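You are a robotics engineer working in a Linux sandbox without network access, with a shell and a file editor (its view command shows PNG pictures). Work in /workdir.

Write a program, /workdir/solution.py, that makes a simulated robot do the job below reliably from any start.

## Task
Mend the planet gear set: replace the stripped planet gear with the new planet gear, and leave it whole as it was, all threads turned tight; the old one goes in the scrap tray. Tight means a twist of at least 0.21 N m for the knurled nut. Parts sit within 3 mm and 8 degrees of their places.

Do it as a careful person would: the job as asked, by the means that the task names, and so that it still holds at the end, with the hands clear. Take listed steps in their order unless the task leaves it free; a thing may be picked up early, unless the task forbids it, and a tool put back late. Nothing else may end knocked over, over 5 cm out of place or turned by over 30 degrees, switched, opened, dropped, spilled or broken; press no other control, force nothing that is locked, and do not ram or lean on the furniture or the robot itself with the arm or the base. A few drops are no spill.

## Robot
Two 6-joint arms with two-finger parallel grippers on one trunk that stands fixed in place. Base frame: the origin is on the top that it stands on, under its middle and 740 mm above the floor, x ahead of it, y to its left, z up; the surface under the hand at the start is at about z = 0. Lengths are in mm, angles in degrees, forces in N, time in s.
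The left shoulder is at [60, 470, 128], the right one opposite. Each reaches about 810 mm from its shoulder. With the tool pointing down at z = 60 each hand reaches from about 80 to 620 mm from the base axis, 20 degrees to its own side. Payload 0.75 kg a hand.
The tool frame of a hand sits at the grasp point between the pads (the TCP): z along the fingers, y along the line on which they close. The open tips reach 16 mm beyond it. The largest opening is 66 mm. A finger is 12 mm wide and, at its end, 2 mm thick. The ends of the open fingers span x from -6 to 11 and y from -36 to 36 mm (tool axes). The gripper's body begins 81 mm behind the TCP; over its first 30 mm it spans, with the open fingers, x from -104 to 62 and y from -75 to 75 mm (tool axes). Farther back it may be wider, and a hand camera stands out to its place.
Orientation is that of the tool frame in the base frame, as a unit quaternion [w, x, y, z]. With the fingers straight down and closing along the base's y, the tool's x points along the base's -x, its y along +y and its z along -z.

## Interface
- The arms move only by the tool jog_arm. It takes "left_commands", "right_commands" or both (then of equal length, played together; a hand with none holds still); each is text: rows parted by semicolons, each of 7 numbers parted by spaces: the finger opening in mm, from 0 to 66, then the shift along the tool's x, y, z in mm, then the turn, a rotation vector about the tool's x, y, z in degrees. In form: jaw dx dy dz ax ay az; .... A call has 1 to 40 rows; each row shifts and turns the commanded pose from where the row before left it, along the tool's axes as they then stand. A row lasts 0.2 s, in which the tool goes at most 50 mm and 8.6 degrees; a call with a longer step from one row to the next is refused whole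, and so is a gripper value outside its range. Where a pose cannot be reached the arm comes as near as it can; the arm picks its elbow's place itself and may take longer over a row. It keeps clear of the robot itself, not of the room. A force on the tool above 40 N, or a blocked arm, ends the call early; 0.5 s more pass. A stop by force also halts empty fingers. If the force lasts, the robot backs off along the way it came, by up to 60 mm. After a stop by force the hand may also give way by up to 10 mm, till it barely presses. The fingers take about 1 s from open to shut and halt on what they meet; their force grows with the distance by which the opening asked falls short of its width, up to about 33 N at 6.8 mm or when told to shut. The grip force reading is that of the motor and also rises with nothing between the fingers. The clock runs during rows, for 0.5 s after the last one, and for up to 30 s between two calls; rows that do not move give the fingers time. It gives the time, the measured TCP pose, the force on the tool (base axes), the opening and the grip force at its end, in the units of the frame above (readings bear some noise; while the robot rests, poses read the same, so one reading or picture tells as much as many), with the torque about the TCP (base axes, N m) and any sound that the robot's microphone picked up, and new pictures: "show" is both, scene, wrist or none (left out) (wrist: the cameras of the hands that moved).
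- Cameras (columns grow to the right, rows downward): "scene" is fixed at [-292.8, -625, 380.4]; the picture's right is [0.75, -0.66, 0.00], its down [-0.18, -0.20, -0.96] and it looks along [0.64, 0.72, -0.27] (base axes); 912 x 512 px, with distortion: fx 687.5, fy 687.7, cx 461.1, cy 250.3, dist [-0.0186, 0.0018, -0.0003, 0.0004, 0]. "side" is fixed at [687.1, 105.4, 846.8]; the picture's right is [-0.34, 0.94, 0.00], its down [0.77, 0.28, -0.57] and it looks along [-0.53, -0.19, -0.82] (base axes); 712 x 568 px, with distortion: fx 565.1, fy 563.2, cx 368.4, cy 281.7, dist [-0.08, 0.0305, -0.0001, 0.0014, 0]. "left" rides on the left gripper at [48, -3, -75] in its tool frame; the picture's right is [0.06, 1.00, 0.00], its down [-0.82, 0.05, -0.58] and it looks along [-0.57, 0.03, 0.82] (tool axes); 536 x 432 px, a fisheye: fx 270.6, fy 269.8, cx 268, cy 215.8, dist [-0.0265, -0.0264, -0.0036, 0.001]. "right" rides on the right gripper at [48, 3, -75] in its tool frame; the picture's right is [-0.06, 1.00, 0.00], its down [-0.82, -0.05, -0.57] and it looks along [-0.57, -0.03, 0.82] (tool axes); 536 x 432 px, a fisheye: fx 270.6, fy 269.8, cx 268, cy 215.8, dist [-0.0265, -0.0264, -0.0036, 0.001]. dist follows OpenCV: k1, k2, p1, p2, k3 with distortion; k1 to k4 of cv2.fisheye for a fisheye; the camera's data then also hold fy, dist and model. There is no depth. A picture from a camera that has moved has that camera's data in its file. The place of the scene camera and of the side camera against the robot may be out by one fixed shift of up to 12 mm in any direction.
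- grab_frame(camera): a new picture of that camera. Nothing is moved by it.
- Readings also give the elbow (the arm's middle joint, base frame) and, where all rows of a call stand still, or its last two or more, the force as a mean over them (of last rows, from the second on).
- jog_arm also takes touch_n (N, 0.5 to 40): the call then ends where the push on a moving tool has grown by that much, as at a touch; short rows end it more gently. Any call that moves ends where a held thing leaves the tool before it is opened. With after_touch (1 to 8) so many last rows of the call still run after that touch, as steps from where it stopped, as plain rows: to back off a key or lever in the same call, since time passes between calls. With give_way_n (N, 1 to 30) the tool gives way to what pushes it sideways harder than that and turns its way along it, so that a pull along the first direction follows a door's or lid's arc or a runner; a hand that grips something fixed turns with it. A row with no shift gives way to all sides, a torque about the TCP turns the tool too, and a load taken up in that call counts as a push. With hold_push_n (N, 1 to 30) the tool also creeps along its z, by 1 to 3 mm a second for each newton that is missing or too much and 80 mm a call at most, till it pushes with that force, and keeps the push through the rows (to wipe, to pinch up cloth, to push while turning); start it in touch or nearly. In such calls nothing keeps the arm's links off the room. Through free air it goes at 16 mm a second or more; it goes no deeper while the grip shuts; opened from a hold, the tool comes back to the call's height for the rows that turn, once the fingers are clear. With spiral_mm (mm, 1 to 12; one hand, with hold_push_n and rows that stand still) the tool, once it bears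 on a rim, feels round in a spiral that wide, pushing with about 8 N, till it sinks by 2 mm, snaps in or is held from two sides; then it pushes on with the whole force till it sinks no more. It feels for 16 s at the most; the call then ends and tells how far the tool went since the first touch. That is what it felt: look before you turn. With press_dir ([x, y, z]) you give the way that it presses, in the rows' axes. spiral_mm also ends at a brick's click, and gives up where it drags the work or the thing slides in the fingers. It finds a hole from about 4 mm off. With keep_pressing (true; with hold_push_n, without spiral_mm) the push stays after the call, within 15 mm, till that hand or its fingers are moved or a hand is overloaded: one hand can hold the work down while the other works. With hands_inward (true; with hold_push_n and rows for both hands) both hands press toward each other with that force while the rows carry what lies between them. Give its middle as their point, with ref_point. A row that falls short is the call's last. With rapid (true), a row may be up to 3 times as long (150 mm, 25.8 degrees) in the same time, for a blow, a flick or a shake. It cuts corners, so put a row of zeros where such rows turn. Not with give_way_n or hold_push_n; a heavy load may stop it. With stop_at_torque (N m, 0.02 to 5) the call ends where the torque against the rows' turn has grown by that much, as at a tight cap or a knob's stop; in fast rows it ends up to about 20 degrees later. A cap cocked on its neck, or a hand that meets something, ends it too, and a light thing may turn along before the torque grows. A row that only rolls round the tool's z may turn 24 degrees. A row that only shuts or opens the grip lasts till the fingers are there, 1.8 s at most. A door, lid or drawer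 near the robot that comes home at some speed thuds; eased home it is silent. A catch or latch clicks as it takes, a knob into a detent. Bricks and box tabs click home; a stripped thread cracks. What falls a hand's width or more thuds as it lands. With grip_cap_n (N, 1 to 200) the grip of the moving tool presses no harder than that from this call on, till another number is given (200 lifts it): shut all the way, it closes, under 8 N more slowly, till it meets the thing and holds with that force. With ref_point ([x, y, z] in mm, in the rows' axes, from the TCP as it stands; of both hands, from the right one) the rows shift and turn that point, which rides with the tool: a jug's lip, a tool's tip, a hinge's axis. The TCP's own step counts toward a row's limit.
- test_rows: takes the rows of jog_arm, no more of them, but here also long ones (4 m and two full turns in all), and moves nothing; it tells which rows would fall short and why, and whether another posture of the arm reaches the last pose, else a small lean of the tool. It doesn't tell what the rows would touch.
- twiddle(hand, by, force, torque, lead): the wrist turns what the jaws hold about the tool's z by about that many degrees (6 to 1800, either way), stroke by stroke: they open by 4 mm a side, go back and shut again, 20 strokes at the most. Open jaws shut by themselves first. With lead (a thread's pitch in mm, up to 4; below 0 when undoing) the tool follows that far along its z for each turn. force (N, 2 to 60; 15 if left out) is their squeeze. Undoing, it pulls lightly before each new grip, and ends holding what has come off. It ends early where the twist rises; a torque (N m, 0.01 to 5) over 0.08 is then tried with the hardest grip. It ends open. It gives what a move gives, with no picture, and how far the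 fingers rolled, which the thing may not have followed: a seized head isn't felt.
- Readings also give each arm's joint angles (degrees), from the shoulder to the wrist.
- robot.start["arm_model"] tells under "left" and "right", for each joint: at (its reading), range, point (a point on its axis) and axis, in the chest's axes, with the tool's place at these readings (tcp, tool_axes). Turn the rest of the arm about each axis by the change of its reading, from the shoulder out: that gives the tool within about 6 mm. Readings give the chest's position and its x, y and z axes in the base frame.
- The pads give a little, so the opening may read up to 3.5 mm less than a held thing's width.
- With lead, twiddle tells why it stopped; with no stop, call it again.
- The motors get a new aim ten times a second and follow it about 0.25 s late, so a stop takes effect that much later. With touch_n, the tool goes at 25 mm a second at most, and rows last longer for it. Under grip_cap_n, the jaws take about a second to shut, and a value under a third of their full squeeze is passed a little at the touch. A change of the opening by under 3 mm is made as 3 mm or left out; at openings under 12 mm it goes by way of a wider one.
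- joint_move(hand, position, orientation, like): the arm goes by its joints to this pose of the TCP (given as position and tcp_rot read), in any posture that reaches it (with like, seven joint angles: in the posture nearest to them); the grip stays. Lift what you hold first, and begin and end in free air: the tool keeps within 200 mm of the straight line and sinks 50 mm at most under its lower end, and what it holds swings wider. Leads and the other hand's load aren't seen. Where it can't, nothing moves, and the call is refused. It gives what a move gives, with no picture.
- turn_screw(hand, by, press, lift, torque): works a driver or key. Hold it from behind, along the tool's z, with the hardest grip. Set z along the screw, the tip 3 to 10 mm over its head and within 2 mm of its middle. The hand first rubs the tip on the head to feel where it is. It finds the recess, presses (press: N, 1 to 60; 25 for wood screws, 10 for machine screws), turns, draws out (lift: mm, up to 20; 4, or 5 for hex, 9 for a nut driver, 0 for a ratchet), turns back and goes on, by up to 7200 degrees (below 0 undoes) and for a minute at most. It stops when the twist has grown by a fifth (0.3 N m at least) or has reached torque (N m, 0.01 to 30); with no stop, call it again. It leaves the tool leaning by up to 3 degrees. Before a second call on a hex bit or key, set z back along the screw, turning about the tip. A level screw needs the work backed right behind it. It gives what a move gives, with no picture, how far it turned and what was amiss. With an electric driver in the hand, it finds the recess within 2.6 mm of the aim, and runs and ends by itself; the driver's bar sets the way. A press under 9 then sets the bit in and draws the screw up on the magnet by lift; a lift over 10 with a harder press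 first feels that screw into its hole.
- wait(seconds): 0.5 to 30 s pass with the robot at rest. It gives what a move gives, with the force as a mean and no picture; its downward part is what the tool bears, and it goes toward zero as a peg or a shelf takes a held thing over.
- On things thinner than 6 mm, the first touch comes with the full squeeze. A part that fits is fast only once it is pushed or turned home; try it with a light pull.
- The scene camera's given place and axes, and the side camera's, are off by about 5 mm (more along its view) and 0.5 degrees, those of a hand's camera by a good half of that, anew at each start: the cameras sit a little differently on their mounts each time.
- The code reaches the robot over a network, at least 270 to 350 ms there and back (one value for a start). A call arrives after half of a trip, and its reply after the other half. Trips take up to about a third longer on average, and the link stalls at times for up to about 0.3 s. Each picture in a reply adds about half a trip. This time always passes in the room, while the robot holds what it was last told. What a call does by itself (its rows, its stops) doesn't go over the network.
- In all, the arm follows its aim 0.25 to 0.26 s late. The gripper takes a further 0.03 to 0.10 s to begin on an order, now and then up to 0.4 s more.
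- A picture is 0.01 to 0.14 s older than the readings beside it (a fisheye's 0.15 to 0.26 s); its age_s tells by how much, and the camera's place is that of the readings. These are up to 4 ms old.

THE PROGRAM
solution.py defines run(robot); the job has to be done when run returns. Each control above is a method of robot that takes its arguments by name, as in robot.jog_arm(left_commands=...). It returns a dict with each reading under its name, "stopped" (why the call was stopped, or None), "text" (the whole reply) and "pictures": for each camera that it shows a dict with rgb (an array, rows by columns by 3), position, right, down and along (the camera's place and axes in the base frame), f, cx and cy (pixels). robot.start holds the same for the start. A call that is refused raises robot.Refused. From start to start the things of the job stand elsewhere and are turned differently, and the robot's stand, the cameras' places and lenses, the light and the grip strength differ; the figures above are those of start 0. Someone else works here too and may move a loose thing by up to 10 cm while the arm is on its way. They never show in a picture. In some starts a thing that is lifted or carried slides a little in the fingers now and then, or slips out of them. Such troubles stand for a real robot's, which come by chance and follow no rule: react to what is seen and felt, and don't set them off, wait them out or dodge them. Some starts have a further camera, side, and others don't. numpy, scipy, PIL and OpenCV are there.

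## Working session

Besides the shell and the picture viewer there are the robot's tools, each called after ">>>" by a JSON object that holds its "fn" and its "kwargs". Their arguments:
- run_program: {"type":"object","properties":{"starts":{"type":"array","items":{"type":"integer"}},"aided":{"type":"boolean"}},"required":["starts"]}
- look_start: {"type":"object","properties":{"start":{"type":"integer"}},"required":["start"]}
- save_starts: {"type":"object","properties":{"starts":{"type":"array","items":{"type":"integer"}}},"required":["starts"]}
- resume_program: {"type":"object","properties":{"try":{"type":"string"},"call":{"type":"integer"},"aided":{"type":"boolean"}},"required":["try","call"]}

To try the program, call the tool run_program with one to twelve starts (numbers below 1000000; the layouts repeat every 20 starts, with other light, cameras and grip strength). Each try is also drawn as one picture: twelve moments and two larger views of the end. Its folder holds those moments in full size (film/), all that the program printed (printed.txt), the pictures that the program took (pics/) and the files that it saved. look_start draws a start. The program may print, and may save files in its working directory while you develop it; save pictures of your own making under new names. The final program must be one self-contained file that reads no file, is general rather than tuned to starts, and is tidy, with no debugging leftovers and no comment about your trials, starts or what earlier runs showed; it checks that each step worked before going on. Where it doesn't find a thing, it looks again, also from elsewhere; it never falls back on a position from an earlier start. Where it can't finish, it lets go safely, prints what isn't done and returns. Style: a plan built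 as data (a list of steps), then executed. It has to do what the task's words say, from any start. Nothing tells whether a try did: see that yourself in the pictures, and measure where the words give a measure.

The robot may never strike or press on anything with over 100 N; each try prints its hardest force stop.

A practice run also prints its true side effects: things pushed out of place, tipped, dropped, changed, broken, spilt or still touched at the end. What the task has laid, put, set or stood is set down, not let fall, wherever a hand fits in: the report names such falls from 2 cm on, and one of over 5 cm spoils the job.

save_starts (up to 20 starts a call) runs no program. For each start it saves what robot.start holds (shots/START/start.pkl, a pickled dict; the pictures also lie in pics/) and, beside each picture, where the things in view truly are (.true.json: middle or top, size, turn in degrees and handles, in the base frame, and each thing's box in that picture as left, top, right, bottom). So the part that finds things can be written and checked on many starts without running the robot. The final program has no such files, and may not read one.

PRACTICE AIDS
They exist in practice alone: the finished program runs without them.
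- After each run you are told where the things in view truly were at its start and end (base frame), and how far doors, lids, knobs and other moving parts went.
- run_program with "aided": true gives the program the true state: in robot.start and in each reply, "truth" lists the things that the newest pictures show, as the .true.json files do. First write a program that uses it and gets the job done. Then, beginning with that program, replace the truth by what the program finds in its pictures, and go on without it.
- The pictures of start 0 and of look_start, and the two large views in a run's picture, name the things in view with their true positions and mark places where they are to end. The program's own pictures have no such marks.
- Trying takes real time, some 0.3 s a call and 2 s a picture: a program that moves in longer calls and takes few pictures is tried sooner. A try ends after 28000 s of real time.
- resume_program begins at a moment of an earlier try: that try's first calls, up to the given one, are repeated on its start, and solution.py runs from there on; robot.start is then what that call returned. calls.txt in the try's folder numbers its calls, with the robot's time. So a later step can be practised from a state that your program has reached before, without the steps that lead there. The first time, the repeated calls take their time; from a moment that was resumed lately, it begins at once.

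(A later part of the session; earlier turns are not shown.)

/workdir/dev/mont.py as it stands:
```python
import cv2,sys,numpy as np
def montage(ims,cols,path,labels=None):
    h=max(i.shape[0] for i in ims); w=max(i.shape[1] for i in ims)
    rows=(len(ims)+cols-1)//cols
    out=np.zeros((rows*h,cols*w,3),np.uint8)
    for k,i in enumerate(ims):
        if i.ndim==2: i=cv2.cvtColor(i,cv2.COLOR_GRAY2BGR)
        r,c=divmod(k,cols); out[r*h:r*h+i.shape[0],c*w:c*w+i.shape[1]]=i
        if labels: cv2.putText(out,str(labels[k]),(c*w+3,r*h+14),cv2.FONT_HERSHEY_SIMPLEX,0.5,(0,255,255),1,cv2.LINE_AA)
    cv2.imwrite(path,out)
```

```bash
cd /workdir && head -c 28000 src/e_job.py
```

```text
# ---------------------------------------------------------------- the bench

class Bench:
    """A map of where the bench top was seen bare, and of how high things may stand elsewhere."""

    CELL, CORNER = 3.0, np.array([-150.0, -600.0])

    def __init__(self):
        self.cells = self.CORNER + self.CELL * np.moveaxis(np.indices((290, 400)), 0, -1)
        self.bare = np.zeros(self.cells.shape[:2], bool)

    def update(self, view, scene):
        eye = view.pose[:3, 3]
        slant = norm(self.cells - eye[:2], axis=2) / eye[2]
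        pixels = view.pixels(np.dstack([self.cells, np.zeros(self.bare.shape)]))
        green = view.sample(pixels, view.tinted("green")) > 0
        covered = view.shows(pixels) & ~green & (slant < 0.7) & self.bare
        if covered.any():
            covered[covered] = view.trace(pixels[covered], scene)[0] < 0
        self.bare = (self.bare | green & (slant < 2)) & ~binary_opening(covered, np.ones((5, 5)))

    def heights(self, scene, margin):
        """The height of what stands within margin mm of each cell. What is unknown may rise as a steep hill."""
        known = np.where(norm(self.cells, axis=2) < 52, 130.0, 0.0)
        for shape, pose in scene:
            near = norm(self.cells - pose[:2, 3], axis=2) < shape.radius + self.CELL
            eye = pose[:3, 3] + (0, 0, 1e4)
            rays = unit(np.c_[self.cells[near], np.zeros(near.sum())] - eye)
            reach = shape.hit(carry(inv(pose), eye), rays @ pose[:3, :3])[0]
            known[near] = np.maximum(known[near], eye[2] + reach * rays[:, 2])
        unknown = binary_opening(~self.bare & (maximum_filter(known, 7) == 0), np.ones((5, 5)))
        hills = np.minimum(2 * self.CELL * distance_transform_edt(unknown), 270)
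        disc = cv2.getStructuringElement(cv2.MORPH_ELLIPSE, (2 * int(margin / self.CELL) + 1,) * 2)
        return cv2.dilate(np.maximum(known, hills), disc)

    def under(self, grid, points):
        index = np.clip(np.round((points[..., :2] - self.CORNER) / self.CELL), 0, np.subtract(grid.shape, 1))
        return grid[tuple(np.moveaxis(index.astype(int), -1, 0))]

    def depth(self, heights, points):
        """How deep the deepest of these points lies in what stands on the bench."""
        return (self.under(heights, points) - points[..., 2]).max()


# ---------------------------------------------------------------- the job

SPARE = 14.0  # how much wider than a part the fingers open
HOVER = 32.0  # from how far above its grip a part is looked at
OVERVIEW = 200.0  # the height from which the bench is looked over
STROKE = 290.0  # the turn of one stroke on the nut
TIGHT = 0.38  # the twist to be read in N m: the 0.21 that is asked, the wrist's own friction and a margin


class Job:
    """What is known of the things, and what the arms can do with them."""

    def __init__(self, robot):
        self.robot, self.bench = robot, Bench()
        self.arms = [Arm(robot, hand) for hand in ("left", "right")]
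        self.arm = None  # the arm at work; the other one is parked
        self.poses, self.seats = {}, {}
        self.mounted = set()  # what is on the carrier
        self.missed = {}  # where the things that have gone missing last were
        self.load = None  # the part in the fingers
        self.first_hold = self.hold = None  # its pose in the tool frame when gripped, and as last seen

    def scene(self, without=()):
        return [(LOOKS[name].shape, pose) for name, pose in self.poses.items() if name not in without]

    # ------------------------------------------------------------ looking

    def look(self):
        """A picture from the working hand, whose pose is first corrected by the gear set, if that shows."""
        arm = self.arm
        view, tool = arm.view(), arm.pose
        if self.load:
            self.poses[self.load] = tool @ self.hold
        landmarks = sorted(self.mounted - {"nut", "collar"})
        if not landmarks or arm.mount is None:
            return view

        def edges_at(pose):
            return view.edges([(LOOKS[name].shape, pose @ inv(tool) @ self.poses[name]) for name in landmarks],
                              self.scene(without=landmarks))

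        doubt = spread([25] * 3 + [6] * 3)
        fit = view.align(edges_at, tool, tool, doubt)
        if fit.support < 0.65 and (arm.sighting is None or fit.count > 100):
            span, yaws = (70, (-10, -5, 0, 5, 10)) if arm.sighting is None else (12, (-2, 0, 2))
            start = view.search(edges_at(tool), tool, span, yaws, (-span / 6, 0, span / 6))
            fit = view.align(edges_at, start, tool, doubt, (8, 6, 4, 3, 2.5, 2))
        self.fit = fit  # DEV
        if fit.support > 0.62 and fit.count > 150:
            arm.learn(tool @ inv(fit.pose) @ tool, fit.covariance)
            view.pose = arm.pose @ arm.mount
        if self.load:
            self.poses[self.load] = arm.pose @ self.hold
        if arm.sighting is not None:
            self.bench.update(view, self.scene())
        return view

    def look_at_gear_set(self):
        view = self.look()
        if self.arm.sighting is not self.arm.read:
            raise Trouble("the gear set does not show clearly")
        return view

    def look_over(self, place, roll):
        """A picture from high over a place, or from as near to it as the arm gets."""
        arm = self.arm
        goal = shift(*place[:2, 3], OVERVIEW) @ yawed(arm.heading(place))
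        while arm.strain(goal) > 0.94:
            goal = goal @ shift(x=-5)
        self.travel(goal @ yawed(roll) @ DOWN, WIDE)
        return self.look()

    def outlooks(self, near):
        """Pictures from ever more places, beginning over the given one."""
        if near is not None:
            for roll in (0, 120, -120):
                yield self.look_over(near, roll)
        for camera in ("side", "scene"):
            if camera in self.robot.start["pictures"]:
                yield View(self.robot.grab_frame(camera=camera)["pictures"][camera])
        for y, x in itertools.product((-60, -220, 60, 220), (160, 300)):
            self.use(min(self.arms, key=lambda arm: arm.strain(shift(x, y))))
            for roll in (-90, 90):
                yield self.look_over(shift(x, y), roll)

    def spot(self, name, view):
        """Looks for a thing in a picture, first where it should be, and notes its pose."""
        looks, others = LOOKS[name], self.scene(without=[name])
        guesses = [(self.poses[name], 10)] if name in self.poses else []
        guesses += [(shift(x, y), 10 + 0.6 * looks.shape.radius) for x, y in view.patches(looks)]
        for guess, span in guesses:
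            pose = view.recognise(looks, guess, span, others)
            if pose is not None:
                self.poses[name] = levelled(pose)
                return True
        return False

    def lose(self, name):
        self.mounted.discard(name)
        self.missed[name] = self.poses.pop(name)

    def find(self, name):
        if name not in self.poses and not any(self.spot(name, view) for view in self.outlooks(self.missed.get(name))):
            raise Trouble(f"the {name} is nowhere to be seen")
        return self.poses[name]

    def height_on_pin(self, name, view):
        """How high a part's foot is on its pin or stud; None if it is not seen there."""
        looks, others, part, seat = LOOKS[name], self.scene(without=[name]), PARTS[name], self.seats[name]

        def edges_at(pose):
            return view.edges([(looks.shape, pose)], others)

        fits = [view.align(edges_at, start, start, spread((0.3, 0.3, 3, 1, 1, 1)), (4, 2.5, 2))
                for start in (at_height(seat, z) for z in np.arange(part.seat, min(part.entry, part.seat + 16), 3))]
        fit = max(fits, key=lambda f: f.support * f.count / (f.count + 10))
        self.pinfit = fit, view.likeness(looks, fit.pose, others)  # DEV
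        if fit.support < 0.5 or apart(fit.pose, seat) > 2.5 or view.likeness(looks, fit.pose, others) < 0.3:
            return None
        self.poses[name] = at_height(seat, fit.pose[2, 3])
        return fit.pose[2, 3]

    def watch_load(self, view):
        """Notes how the part now sits in the fingers."""
        name, tool = self.load, self.arm.pose
        others = self.scene(without=[name])
        fit = view.align(lambda pose: view.edges([(LOOKS[name].shape, pose)], others), tool @ self.hold,
                         tool @ self.first_hold, spread((2, 0.4, 1, 0.5, 2, 2), tool), (8, 6, 4, 2.5, 2))
        self.loadfit = fit  # DEV
        if fit.support < 0.5 or not self.grips(name):
            raise Trouble(f"the {name} does not sit in the fingers as it should")
        self.poses[name], self.hold = fit.pose, inv(tool) @ fit.pose
        if tilt_of(self.hold) < 2.5:
            self.hold = inv(DOWN) @ levelled(DOWN @ self.hold)

    def grips(self, name):
        return self.arm.jaw == 0 and abs(self.arm.opening - PARTS[name].width) < 3.5

    # ------------------------------------------------------------ moving

    def bulk(self, opening):
        """Points on the underside of the hand and of its load, in tool axes."""
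        if self.load:
            shape = LOOKS[self.load].shape
            return np.r_[hand_points(opening), carry(self.hold, shape.points[::3] * (1, 1, 0))]
        return hand_points(opening)

    def travel(self, goal, jaw=None):
        """Takes the working hand to a pose, over whatever stands between."""
        arm, start = self.arm, self.arm.pose
        heights = self.bench.heights(self.scene(without=[self.load]), margin=9)
        points = np.r_[self.bulk(arm.opening), self.bulk(jaw or arm.opening)]
        ends = [(*pose[:2, 3], arm.heading(pose) + arm.roll_at(pose)) for pose in (start, goal)]
        way = np.linspace(*ends, 2 + int(norm(np.subtract(*ends)) / 6))
        safe = min(OVERVIEW, 9 + max(self.bench.depth(heights, carry(shift(x, y) @ yawed(yaw) @ DOWN, points))
                                     for x, y, yaw in way))
        if start[2, 3] < safe - 3:
            arm.move(at_height(start, safe), pace=15)
        arm.jaw = arm.jaw if jaw is None else jaw
        if goal[2, 3] < safe - 3:
            arm.move(at_height(goal, safe))
        arm.move(goal)

    def park(self, arm):
        goal = shift(230, 300 * np.sign(arm.chain.shoulder[1]), 250) @ DOWN
        if arm is self.arm:
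            self.travel(goal, WIDE)
            self.arm = None
        else:
            arm.move(goal)

    def use(self, arm):
        """Puts this arm to work; the first time, it looks at the gear set to learn where it truly is."""
        if self.arm not in (None, arm):
            self.park(self.arm)
        self.arm = arm
        for roll in (0, 60, -60):
            if arm.sighting is None and self.mounted:
                self.look_over(self.poses["carrier"], roll)
        if arm.sighting is None and self.mounted:
            raise Trouble(f"the {arm.hand} hand cannot make out the gear set")

    def easiest(self, name, tools):
        """Of these poses of the hand at a part, the one with the most room and the least turning."""
        arm, points = self.arm, hand_points(PARTS[name].width + SPARE)
        tight, roomy = (self.bench.heights(self.scene(without=[name]), margin) for margin in (3, 15))

        def cost(tool):
            depths = [max(0, self.bench.depth(heights, carry(tool, points))) for heights in (tight, roomy)]
            roll = arm.roll_at(tool)
            return 1e4 * (abs(roll) > ROLL_LIMIT) + 100 * depths[0] + 5 * depths[1] + abs(roll) / 10 \
                + abs(roll - arm.roll_at(arm.pose)) / 10

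        return min(tools, key=cost)

    def hand_yaws(self, name, place):
        """The yaws under which the hand may hold a part at a place."""
        if name == "retainer":
            return [yaw_of(place) + 60 + angle for angle in PIN_ANGLES]
        if PARTS[name] is GEAR and norm(gap(place, self.seats[name])[:3]) < 20:
            inward = bearing(self.poses["carrier"][:2, 3] - place[:2, 3])
            return [min((inward + turned for turned in (0, 25, -25)),
                        key=lambda yaw: abs(wrap(yaw - self.arm.heading(place))) > ROLL_LIMIT)]
        return range(0, 360, 15)

    def grip_pose(self, name, yaw):
        part = PARTS[name]
        return shift(*self.poses[name][:3, 3]) @ yawed(yaw) @ shift(part.offset, 0, part.tips + TIP) @ DOWN

    def best_grip(self, name):
        return self.easiest(name, [self.grip_pose(name, yaw) for yaw in self.hand_yaws(name, self.poses[name])])

    def placing_pose(self, place, yaw):
        """The pose of the hand, of about this yaw, that brings its load to a place."""
        turned = yaw - yaw_of(place @ inv(self.hold))
        if self.load == "retainer":
            turned -= wrap(turned, 120)
        return place @ yawed(turned) @ inv(self.hold)

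    def placing_yaw(self, place):
        return yaw_of(self.easiest(self.load, [self.placing_pose(place, yaw)
                                               for yaw in self.hand_yaws(self.load, place)]))

    @staticmethod
    def within_reach(arm, place):
        return arm.reaches(at_height(place, 130 if place[2, 3] > 30 else 85))

    def room(self, name):
        """For each cell of the bench, the room that this part would have around it there."""
        bare = self.bench.heights(self.scene(without=[name]), margin=0) == 0
        return self.bench.CELL * distance_transform_edt(bare) - LOOKS[name].shape.radius

    def free_place(self, name, arms):
        """A roomy place on the bench near the gear set, which these arms reach with ease."""
        cells, room = self.bench.cells, self.room(name)
        cost = norm(cells - self.poses["carrier"][:2, 3], axis=2) - 4 * np.minimum(room, 45) + 1e4 * (room < 20)
        for arm in arms:
            distance = norm(cells - arm.chain.shoulder[:2], axis=2)
            cost += 0.5 * np.maximum(distance - 430, 0) + 1e4 * (abs(distance - 390) > 160)
        if cost.min() > 5e3:
            raise Trouble(f"there is no room on the bench for the {name}")
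        return shift(*cells.reshape(-1, 2)[cost.argmin()])

    # ------------------------------------------------------------ handling

    def shut_on(self, name):
        self.arm.set_jaw(0)
        if not self.grips(name):
            raise Trouble(f"the fingers did not get hold of the {name}")
        self.load, self.hold = name, inv(self.arm.pose) @ self.poses[name]
        self.hold[1, 3] = 0
        self.first_hold = self.hold

    def let_go(self, rise=HOVER):
        arm = self.arm
        if self.load:
            self.poses[self.load], self.load = levelled(arm.pose @ self.hold), None
        arm.relax()
        arm.set_jaw(min(WIDE, max(arm.opening, 20) + SPARE))
        arm.move(raised(arm.pose, rise), pace=10)

    def lift_off(self, name):
        """Draws the held part straight up, till it is clear of its pin or stud or of the bench."""
        start = self.arm.pose
        rise = PARTS[name].entry + 5 - (start @ self.hold)[2, 3] if name in self.mounted else 10
        self.mounted.discard(name)
        for height in np.linspace(0, rise, int(np.ceil(max(rise, 0) / 10)) + 1)[1:]:
            self.arm.move(raised(start, height), pace=5, free=False)
        if self.arm.pose[2, 3] < start[2, 3] + rise - 5:
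            raise Trouble(f"the {name} sticks")

    def hover_over(self, name, destination):
        """Brings the hand best suited to take a part there over that part, following it if it has been moved."""
        for _ in range(6):
            pose = self.find(name)
            arms = [arm for arm in self.arms if self.within_reach(arm, pose)]
            if not arms:
                raise Trouble(f"the {name} is out of reach")
            self.use(min(arms, key=lambda arm: max(arm.strain(pose), arm.strain(destination)) - 0.05 * (arm is self.arm)
                         - self.within_reach(arm, destination)))
            self.travel(raised(self.best_grip(name), HOVER), WIDE)
            if name in self.mounted:
                if self.height_on_pin(name, self.look_at_gear_set()) is not None:
                    return
                self.lose(name)
            elif not self.spot(name, self.look()):
                self.lose(name)
            elif apart(pose, self.poses[name]) < 10 and abs(wrap(yaw_of(pose) - yaw_of(self.poses[name]))) < 15:
                return
        raise Trouble(f"the {name} is not where it seems to be")

    def pick_up(self, name, destination):
        self.hover_over(name, destination)
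        arm = self.arm
        if name == "nut" and name in self.mounted:
            self.unscrew()
        else:
            yaw = min(self.hand_yaws(name, self.poses[name]), key=lambda yaw: abs(wrap(yaw - yaw_of(arm.pose))))
            arm.jaw = PARTS[name].width + SPARE
            arm.move(raised(self.grip_pose(name, yaw), 18), pace=8)
            arm.settle(self.grip_pose(name, yaw))
            view = self.look()
            if name not in self.mounted and not self.spot(name, view):
                self.lose(name)
            if name not in self.poses or not arm.is_at(self.grip_pose(name, yaw), 5):
                raise Trouble(f"the {name} is not between the fingers")
            if not arm.is_at(self.grip_pose(name, yaw), 1.2):
                arm.settle(self.grip_pose(name, yaw))
            self.shut_on(name)
        self.lift_off(name)

    def set_down(self, place, yaw):
        name = self.load
        self.arm.move(raised(self.placing_pose(place, yaw), -2.5), pace=5, free=False)
        self.let_go()
        self.poses[name] = at_height(self.poses[name], place[2, 3])
        if not self.spot(name, self.look()):
            self.lose(name)
            raise Trouble(f"the {name} does not lie where it was put")

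    def lay_down(self, arms):
        """Sets the load down on the bench, within reach of these arms."""
        name = self.load
        for _ in range(3):
            place = self.free_place(name, arms) @ yawed(yaw_of(self.arm.pose @ self.hold))
            yaw = self.placing_yaw(place)
            self.travel(raised(self.placing_pose(place, yaw), 22))
            self.look()
            if self.bench.under(self.room(name), place[:3, 3]) > 12:
                return self.set_down(place, yaw)
        raise Trouble(f"there is no room on the bench for the {name}")

    def fetch(self, name, destination):
        """Gets a part into a hand that reaches the destination, by way of the bench if need be."""
        self.pick_up(name, destination)
        if not self.within_reach(self.arm, destination):
            self.lay_down(self.arms)
            self.pick_up(name, destination)

    def slide_on(self, name, depth, yaw=None):
        """Brings the load over its pin or stud and lowers it till its foot is at that depth."""
        arm, seat, entry = self.arm, self.seats[name], PARTS[name].entry
        yaw = self.placing_yaw(seat) if yaw is None else yaw

        def over(height):
            return self.placing_pose(at_height(seat, height), yaw)

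        def sinks_to(height):
            for x, y, twist in ((0, 0, 0), (1.5, 0, 2), (-1.5, 0, -2), (0, 1.5, 4), (0, -1.5, -4)):
                arm.move(nudged(over(height - 3), np.r_[x, y, 0, 0, 0, twist]), pace=3, free=False)
                if (arm.pose @ self.hold)[2, 3] < height + 1.8:
                    return True
            return False

        self.travel(over(entry + 12))
        for _ in range(4):
            for height in (entry + 6, entry + 1.5):
                self.watch_load(self.look_at_gear_set())
                if tilt_of(self.hold) > 10:
                    raise Trouble(f"the {name} has tipped in the fingers")
                arm.move(over(height), pace=5)
            steps = np.linspace(entry, depth, int(np.ceil((entry - depth) / 7)) + 1)[1:]
            if apart(arm.pose, over(entry)) < 1.3 and all(sinks_to(height) for height in steps):
                return
            arm.move(at_height(arm.pose, over(entry + 12)[2, 3]), pace=5, free=False)
        raise Trouble(f"the {name} does not go on")

    # ------------------------------------------------------------ the nut

    def grip_nut(self, roll, tips):
        """Takes the nut on the stud anew, with the wrist rolled so far; gives the height of its foot."""
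        arm, part = self.arm, PARTS["nut"]
        yaw = arm.heading(self.seats["nut"]) + roll
        if self.load:
            self.load = None
            arm.set_jaw(part.width + SPARE)
        arm.jaw = part.width + SPARE
        arm.roll(roll - arm.roll_at(arm.pose))
        height = self.height_on_pin("nut", self.look_at_gear_set())
        if height is None:
            raise Trouble("the nut is not on the stud")
        grip = raised(self.grip_pose("nut", yaw), tips - part.tips)
        if arm.pose[2, 3] > grip[2, 3] + 22:
            arm.move(raised(grip, 16), pace=8)
        if not arm.is_at(grip, 1.1):
            arm.settle(grip)
        self.shut_on("nut")
        arm.relax()
        return height

    def unscrew(self):
        """Undoes the nut stroke by stroke, till it follows a light pull."""
        arm, rise = self.arm, THREAD_PITCH * STROKE / 360
        for _ in range(14):
            height = self.grip_nut(-STROKE / 2, PARTS["nut"].tips)
            arm.roll(20, pace=4)
            arm.roll(STROKE - 20, rise + 3)
            if height + rise > THREAD_START - 0.3:
                before = arm.pose
                arm.move(raised(before, 7), pace=3, free=False)
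                if arm.pose[2, 3] > before[2, 3] + 4.3:
                    self.hold = self.first_hold = shift(z=PARTS["nut"].tips + TIP) @ DOWN
                    return
                arm.move(before, pace=3, free=False)
                arm.relax()
        raise Trouble("the nut does not come off")

    def run_down(self):
        """Turns the nut down the thread till it meets the collar."""
        for _ in range(14):
            height = self.grip_nut(STROKE / 2, -1)
            near = height < PARTS["nut"].seat + 3
            if not self.arm.roll(-STROKE, -THREAD_PITCH * STROKE / 360 - 3, 6 if near else 20, stop_at_torque=0.15):
                return
        raise Trouble("the nut does not run down its thread")

    # ------------------------------------------------------------ the steps

    def survey(self):
        for arm in self.arms:
            self.park(arm)
        carrier = at_height(self.find("gear set"), 0)
        pins = [carrier @ shift(x, y, GEAR.seat) for x, y in PINS]
        self.seats = {name: at_height(carrier, part.seat) for name, part in PARTS.items()}
        self.poses = {"carrier": carrier, **dict(zip(("new gear", "second gear", "third gear"), pins)),
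                      **{name: self.seats[name] for name in ("retainer", "collar", "nut")}}
        self.mounted = set(self.poses)
        self.use(min(self.arms, key=lambda arm: arm.strain(carrier)))
        views = [self.look_over(carrier, roll) for roll in (135, 45, -45, -135)]
        face = np.c_[15 * round_about(np.arange(40.0)), np.full(40, 14)]
        brown = [np.mean([view.sample(view.pixels(carry(pin, face)), view.tinted(*LOOKS["old gear"].tints))
                          for view in views]) for pin in pins]
        if sorted(brown)[2] < sorted(brown)[1] + 0.25:
            raise Trouble("the stripped gear cannot be told from the others")
        del self.poses["new gear"]
        self.poses.update(zip(("second gear", "third gear", "old gear"), (pins[k] for k in np.argsort(brown))))
        self.seats["old gear"] = self.seats["new gear"] = self.poses["old gear"]
        self.mounted = set(self.poses)
        for name in ("tray", "new gear"):
            if not any(self.spot(name, view) for view in views):
                self.find(name)

    def take_off(self, name):
        if name in self.mounted:
            self.pick_up(name, self.seats[name])
            self.lay_down([self.arm])
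        self.find(name)

    def scrap(self, name):
        self.fetch(name, self.find("tray"))
        for _ in range(4):
            place = at_height(self.poses["tray"], 4)
            yaw = self.placing_yaw(place)
            self.travel(raised(self.placing_pose(place, yaw), 60))
            self.spot("tray", self.look())
            if apart(place, self.poses["tray"]) < 12:
                return self.set_down(place, yaw)
        raise Trouble("the tray is not where it seems to be")

    def put_on(self, name):
        self.fetch(name, self.seats[name])
        depth = THREAD_START if name == "nut" else PARTS[name].seat
        self.slide_on(name, depth, self.arm.heading(self.seats[name]) + STROKE / 2 if name == "nut" else None)
        if name == "nut":
            self.arm.roll(-STROKE, -1)
            self.mounted.add(name)
            return
        self.let_go()
        height = self.height_on_pin(name, self.look_at_gear_set())
        if height is None or height > depth + 2:
            raise Trouble(f"the {name} is not on its seat")
        self.poses[name] = self.seats[name]
        self.mounted.add(name)

    def tighten(self):
        arm = self.arm
        self.run_down()
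        arm.relax()
        height = self.grip_nut(20, -3)
        if height > PARTS["nut"].seat + 2:
            raise Trouble("the nut jams on its thread")
        for _ in range(25):
            arm.roll(-2, rest=3)
            if arm.twist > TIGHT:
                self.let_go()
                return
        raise Trouble("the nut does not get tight")

    def withdraw(self):
        if self.arm:
            self.park(self.arm)

    def recover(self):
        """Empties the working hand safely after a step has gone wrong."""
        if self.load and not self.grips(self.load):
            self.poses[self.load] = self.arm.pose
            self.lose(self.load)
            self.load = None
        if self.load and self.load not in self.mounted:
            self.lay_down([self.arm])
        elif self.arm:
            self.let_go()


Step = namedtuple("Step", "words action things", defaults=((),))
PLAN = [
    Step("find the gear set, the scrap tray and the new gear", Job.survey),
    Step("unscrew the nut", Job.take_off, ("nut",)),
    Step("take the collar off", Job.take_off, ("collar",)),
    Step("take the retainer off", Job.take_off, ("retainer",)),
    Step("put the stripped gear in the scrap tray", Job.scrap, ("old gear",)),
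    Step("put the new gear on its pin", Job.put_on, ("new gear",)),
    Step("put the retainer back", Job.put_on, ("retainer",)),
    Step("put the collar back", Job.put_on, ("collar",)),
    Step("start the nut on its thread", Job.put_on, ("nut",)),
    Step("turn the nut tight", Job.tighten),
    Step("take the hands clear", Job.withdraw),
]
ATTEMPTS = 4


def succeeds(job, words, action, things=()):
    try:
        action(job, *things)
    except (Trouble, job.robot.Refused) as trouble:
        print(f"Trouble when trying to {words}: {trouble}")
        return False
    return True


def run(robot):
    job = Job(robot)
    for index, step in enumerate(PLAN):
        for _ in range(ATTEMPTS):
            if succeeds(job, *step):
                break
            succeeds(job, "free the hand", Job.recover)
        else:
            succeeds(job, "take the hands clear", Job.withdraw)
            print("Not done: " + "; ".join(step.words for step in PLAN[index:]) + ".")
            return
    print("The gear set is mended.")
```

```bash
cd /workdir && cat dev/rec.py dev/lib.py dev/m.py; ls runs/007_start13 | head -30; cat runs/007_start13/printed.txt | head -40
```

```text
import pickle, traceback, functools
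np.set_printoptions(suppress=True,linewidth=200,precision=1)
TN={'nut':'knurled nut','collar':'brass collar','retainer':'gear retainer','old gear':'stripped planet gear','new gear':'planet gear','tray':'scrap tray','gear set':'planet carrier'}
LOG=open('trace.txt','w')
class G: job=None;rec=None;shots=[];depth=0;c=None;part='nut'
def say(*a): print(len(G.rec.log),' '*G.depth+' '.join(' '.join(str(x).split()) for x in a),file=LOG,flush=True)
class Rec:
    def __init__(s,robot): s._r=robot;s.start=robot.start;s.Refused=robot.Refused;s.log=[]
    def __getattr__(s,n):
        def f(**k):
            try: r=getattr(s._r,n)(**k)
            except s.Refused as e:
                s.log.append((n,k,{}));say('REFUSED',n,e);raise
            s.log.append((n,k,r))
            extra=[l for l in r['text'].split('\n') if not l.startswith(('left_','right_','chest','time_s','taken','right joints','left joints','stops so far'))]
            if extra: say('##',n,extra)
            return r
        return f
def rel(p):
    j=G.job
    return p[:3,3]-(j.poses['carrier'][:3,3] if 'carrier' in j.poses else 0)
def tr(n):
    T=[t for t in (G.rec.log[-1][2].get('truth') or []) if t['name']==TN.get(n)] if G.rec.log else []
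    if n=='new gear': T=[t for t in T if min(norm(np.array(t['centre'])-G.c-[*PINS[k],53]) for k in (0,1))>4]
    return ' '.join(f"T{np.array(t['centre'])-G.c} y{t['yaw']:.0f} t{t['tilt']} f{t['foot_top_z'][0]:.0f}" for t in T)
def state():
    a=G.job.arm
    if not a: return ''
    return f"{a.hand[0]}{rel(a.pose)} y{yaw_of(a.pose):.0f} t{tilt_of(a.pose):.1f} o{a.opening} g{a.reply[a.hand+'_gripper_force']:.0f} F{np.array(a.reply[a.hand+'_contact_force']).round()} q{a.twist}"
def hook(cls,name,after=None,nest=False):
    old=getattr(cls,name)
    @functools.wraps(old)
    def f(self,*a,**k):
        if nest:
            say('>',name,*[x for x in a if isinstance(x,str)],'t=%.0f'%G.rec.log[-1][2].get('time_s',0) if G.rec.log else '');G.depth+=1
            if a and isinstance(a[0],str): G.part=a[0]
        try: r=old(self,*a,**k)
        except Trouble as e:
            if nest: say('TROUBLE',name,e,state(),tr(G.part))
            raise
        finally: G.depth-=nest
        if after: after(self,r,*a,**k)
        return r
    setattr(cls,name,f)
def after_look(j,v):
    f=getattr(j,'fit',None);j.fit=None
    G.shots.append(dict(call=len(G.rec.log),cam=v.pose,tool=j.arm.pose,opening=j.arm.opening,poses=dict(j.poses),mounted=set(j.mounted),load=j.load,hand=j.arm.hand,seats=dict(j.seats),hold=j.hold,first=j.first_hold))
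    if f: say('look',gap(j.arm.pose,G.before),f'{f.support:.2f}',f.count)
_look=Job.look
def look(j): G.before=j.arm.pose;return _look(j)
Job.look=look
hook(Job,'look',after_look)
hook(Job,'spot',lambda j,r,n,v:say('spot',n,r,*([rel(j.poses[n]),round(yaw_of(j.poses[n])),round(tilt_of(j.poses[n]))] if r else []),tr(n)))
hook(Job,'height_on_pin',lambda j,r,n,v:say('onpin',n,r is not None,gap(j.pinfit[0].pose,j.seats[n]),f'{j.pinfit[0].support:.2f} {j.pinfit[0].count} l{j.pinfit[1]:.2f}',tr(n)))
hook(Job,'watch_load',lambda j,r,v:say('load',gap(inv(j.arm.pose)@j.loadfit.pose,j.first_hold),rel(j.loadfit.pose),f'{j.loadfit.support:.2f}',j.loadfit.count,tr(j.load)))
hook(Arm,'move',lambda a,r,g,**k:say('move' if k.get('free',True) else 'push',state(),'miss',gap(a.pose,g)[:3],tr(G.job.load)))
hook(Arm,'roll',lambda a,r,ang,*x,**k:say('roll',round(ang),r,state(),tr('nut')))
hook(Arm,'set_jaw',lambda a,r,o:say('jaw',round(o),state(),tr(G.part)))
for n in 'survey take_off scrap put_on tighten withdraw recover pick_up lay_down slide_on unscrew run_down find'.split(): hook(Job,n,nest=n!='find')
PLAN=[s._replace(action=getattr(Job,s.action.__name__)) for s in PLAN]
_init=Job.__init__
def init(j,r): G.job=j;_init(j,r)
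Job.__init__=init
_run=run
def run(robot):
    r=G.rec=Rec(robot)
    for t in robot.start.get('truth') or []:
        if t['name']=='planet carrier': G.c=np.array(t['centre'])*[1,1,0]
    try: _run(r)
    except Exception: print(traceback.format_exc());say(traceback.format_exc())
    pickle.dump((robot.start,r.log),open('log.pkl','wb'));pickle.dump(G.shots,open('shots.pkl','wb'))
    cv2.imwrite('map.png',np.clip(G.job.bench.heights(G.job.scene(),0)*2+30*~G.job.bench.bare,0,255).astype(np.uint8)[::-1,::-1])
import sys,pickle,glob,time,json
sys.path.insert(0,'/workdir/dev')
for f in ('a_geom','b_model','c_vision','d_arm','e_job'):
    try: exec(compile(open(f'/workdir/src/{f}.py').read(),f'/workdir/src/{f}.py','exec'))
    except FileNotFoundError: pass
from mont import montage
np.set_printoptions(suppress=True,linewidth=200,precision=2)
def crop(rgb,c,w,size=500):
    s=size/w;o=np.array(c)-w/2
    return cv2.warpAffine(rgb[:,:,::-1].astype(np.uint8),np.array([[s,0,-s*o[0]],[0,s,-s*o[1]]]),(size,size),flags=cv2.INTER_CUBIC)
def draw(v,dbg=None,size=400):
    dbg=dbg or [v.debug]
    allp=np.concatenate([d[0] for d in dbg]);c=(allp.min(0)+allp.max(0))/2; w=(allp.max(0)-allp.min(0)).max()+20
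    im=crop(v.rgb,c,w,size);s=size/w;o=c-w/2
    for px,n,m,g in dbg:
        for p,gg in zip(px,g): cv2.circle(im,tuple(int(x*16) for x in (p-o)*s),20,(0,255,255) if gg else (255,0,255),-1,cv2.LINE_AA,4)
    return im
def load(run):
    run=sorted(glob.glob(f'/workdir/runs/*{run}'))[-1]
    st,log=pickle.load(open(f'{run}/log.pkl','rb'))
    sh=pickle.load(open(f'{run}/shots.pkl','rb'))
    for s in sh: s['pic']=list(log[s['call']-1][2]['pictures'].values())[0]
    return st,log,sh
def sview(s):
    v=View(s['pic']);v.pose=s['cam'];v.hide_fingers(s['tool'],s['opening']);return v
import sys;sys.path.insert(0,'/workdir/dev')
import cv2
from mont import montage
fs=sys.argv[3:]
ims=[cv2.resize(cv2.imread(f),None,fx=1.4,fy=1.4,interpolation=cv2.INTER_CUBIC) for f in fs]
montage(ims,int(sys.argv[2]),sys.argv[1],[f.split('/')[-1] for f in fs])
calls.txt
film
film.png
log.pkl
map.png
pics
printed.txt
shots.pkl
solution.py
trace.txt
Trouble when trying to take the collar off: the collar does not lie where it was put
Trouble when trying to put the collar back: the collar is not where it seems to be
Trouble when trying to put the collar back: the collar is not where it seems to be
Trouble when trying to put the collar back: the collar is not where it seems to be
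Trouble when trying to put the collar back: the collar is not where it seems to be
Not done: put the collar back; start the nut on its thread; turn the nut tight; take the hands clear.
```

```bash
cd /workdir && grep -n -i "collar" runs/007_start13/trace.txt | head -40 | cut -c1-220
```

```text
133:130 > take_off collar t=0
134:130  > pick_up collar t=0
138:133   onpin collar True [-0.1 -0. 0.6 0. -0.3 -0. ] 0.85 29 l0.71 T[ 0. 0. 79.] y-90 t0 f74
157:149   spot collar False T[-119. -42. 11.] y-25 t90 f0
158:149   TROUBLE lay_down the collar does not lie where it was put r[-113.3 -26.7 121.5] y135 t0.4 o33.8 g0 F[-0. 1. -6.] q-0.01 T[-119. -42. 11.] y-25 t90 f0
159:149  TROUBLE take_off the collar does not lie where it was put r[-113.3 -26.7 121.5] y135 t0.4 o33.8 g0 F[-0. 1. -6.] q-0.01 T[-119. -42. 11.] y-25 t90 f0
163:152 > take_off collar t=318
166:154  spot collar False T[-119. -42. 11.] y-25 t90 f0
169:156  spot collar True [-122.1 -46.3 -0. ] 0 0 T[-119. -42. 11.] y-25 t90 f0
283:248 > put_on collar t=0
284:248  > pick_up collar t=0
290:252   spot collar False T[-119. -42. 11.] y-25 t90 f0
294:255   spot collar False T[-119. -42. 11.] y-25 t90 f0
297:257   spot collar False T[-119. -42. 11.] y-25 t90 f0
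300:260   spot collar False T[-119. -42. 11.] y-25 t90 f0
301:261   spot collar True [-118.2 -48. -0.1] 0 0 T[-119. -42. 11.] y-25 t90 f0
305:264   spot collar False T[-119. -42. 11.] y-25 t90 f0
309:267   spot collar False T[-119. -42. 11.] y-25 t90 f0
312:269   spot collar False T[-119. -42. 11.] y-25 t90 f0
315:272   spot collar False T[-119. -42. 11.] y-25 t90 f0
316:273   spot collar True [-118.2 -48. -0.1] 0 0 T[-119. -42. 11.] y-25 t90 f0
320:276   spot collar False T[-119. -42. 11.] y-25 t90 f0
324:279   spot collar False T[-119. -42. 11.] y-25 t90 f0
327:281   spot collar False T[-119. -42. 11.] y-25 t90 f0
330:284   spot collar False T[-119. -42. 11.] y-25 t90 f0
331:285   spot collar True [-118.2 -48. -0.1] 0 0 T[-119. -42. 11.] y-25 t90 f0
335:288   spot collar False T[-119. -42. 11.] y-25 t90 f0
339:291   spot collar False T[-119. -42. 11.] y-25 t90 f0
342:293   spot collar False T[-119. -42. 11.] y-25 t90 f0
345:296   spot collar False T[-119. -42. 11.] y-25 t90 f0
346:297   spot collar True [-118.2 -48. -0.1] 0 0 T[-119. -42. 11.] y-25 t90 f0
350:300   spot collar False T[-119. -42. 11.] y-25 t90 f0
354:303   spot collar False T[-119. -42. 11.] y-25 t90 f0
357:305   spot collar False T[-119. -42. 11.] y-25 t90 f0
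360:308   spot collar False T[-119. -42. 11.] y-25 t90 f0
361:309   spot collar True [-118.2 -48. -0.1] 0 0 T[-119. -42. 11.] y-25 t90 f0
365:312   spot collar False T[-119. -42. 11.] y-25 t90 f0
366:312   TROUBLE pick_up the collar is not where it seems to be r[-118.6 -48. 59.8] y120 t0.6 o65.4 g0 F[-1. 1. 4.] q0.05 T[-119. -42. 11.] y-25 t90 f0
367:312  TROUBLE put_on the collar is not where it seems to be r[-118.6 -48. 59.8] y120 t0.6 o65.4 g0 F[-1. 1. 4.] q0.05 T[-119. -42. 11.] y-25 t90 f0
371:315 > put_on collar t=727
```

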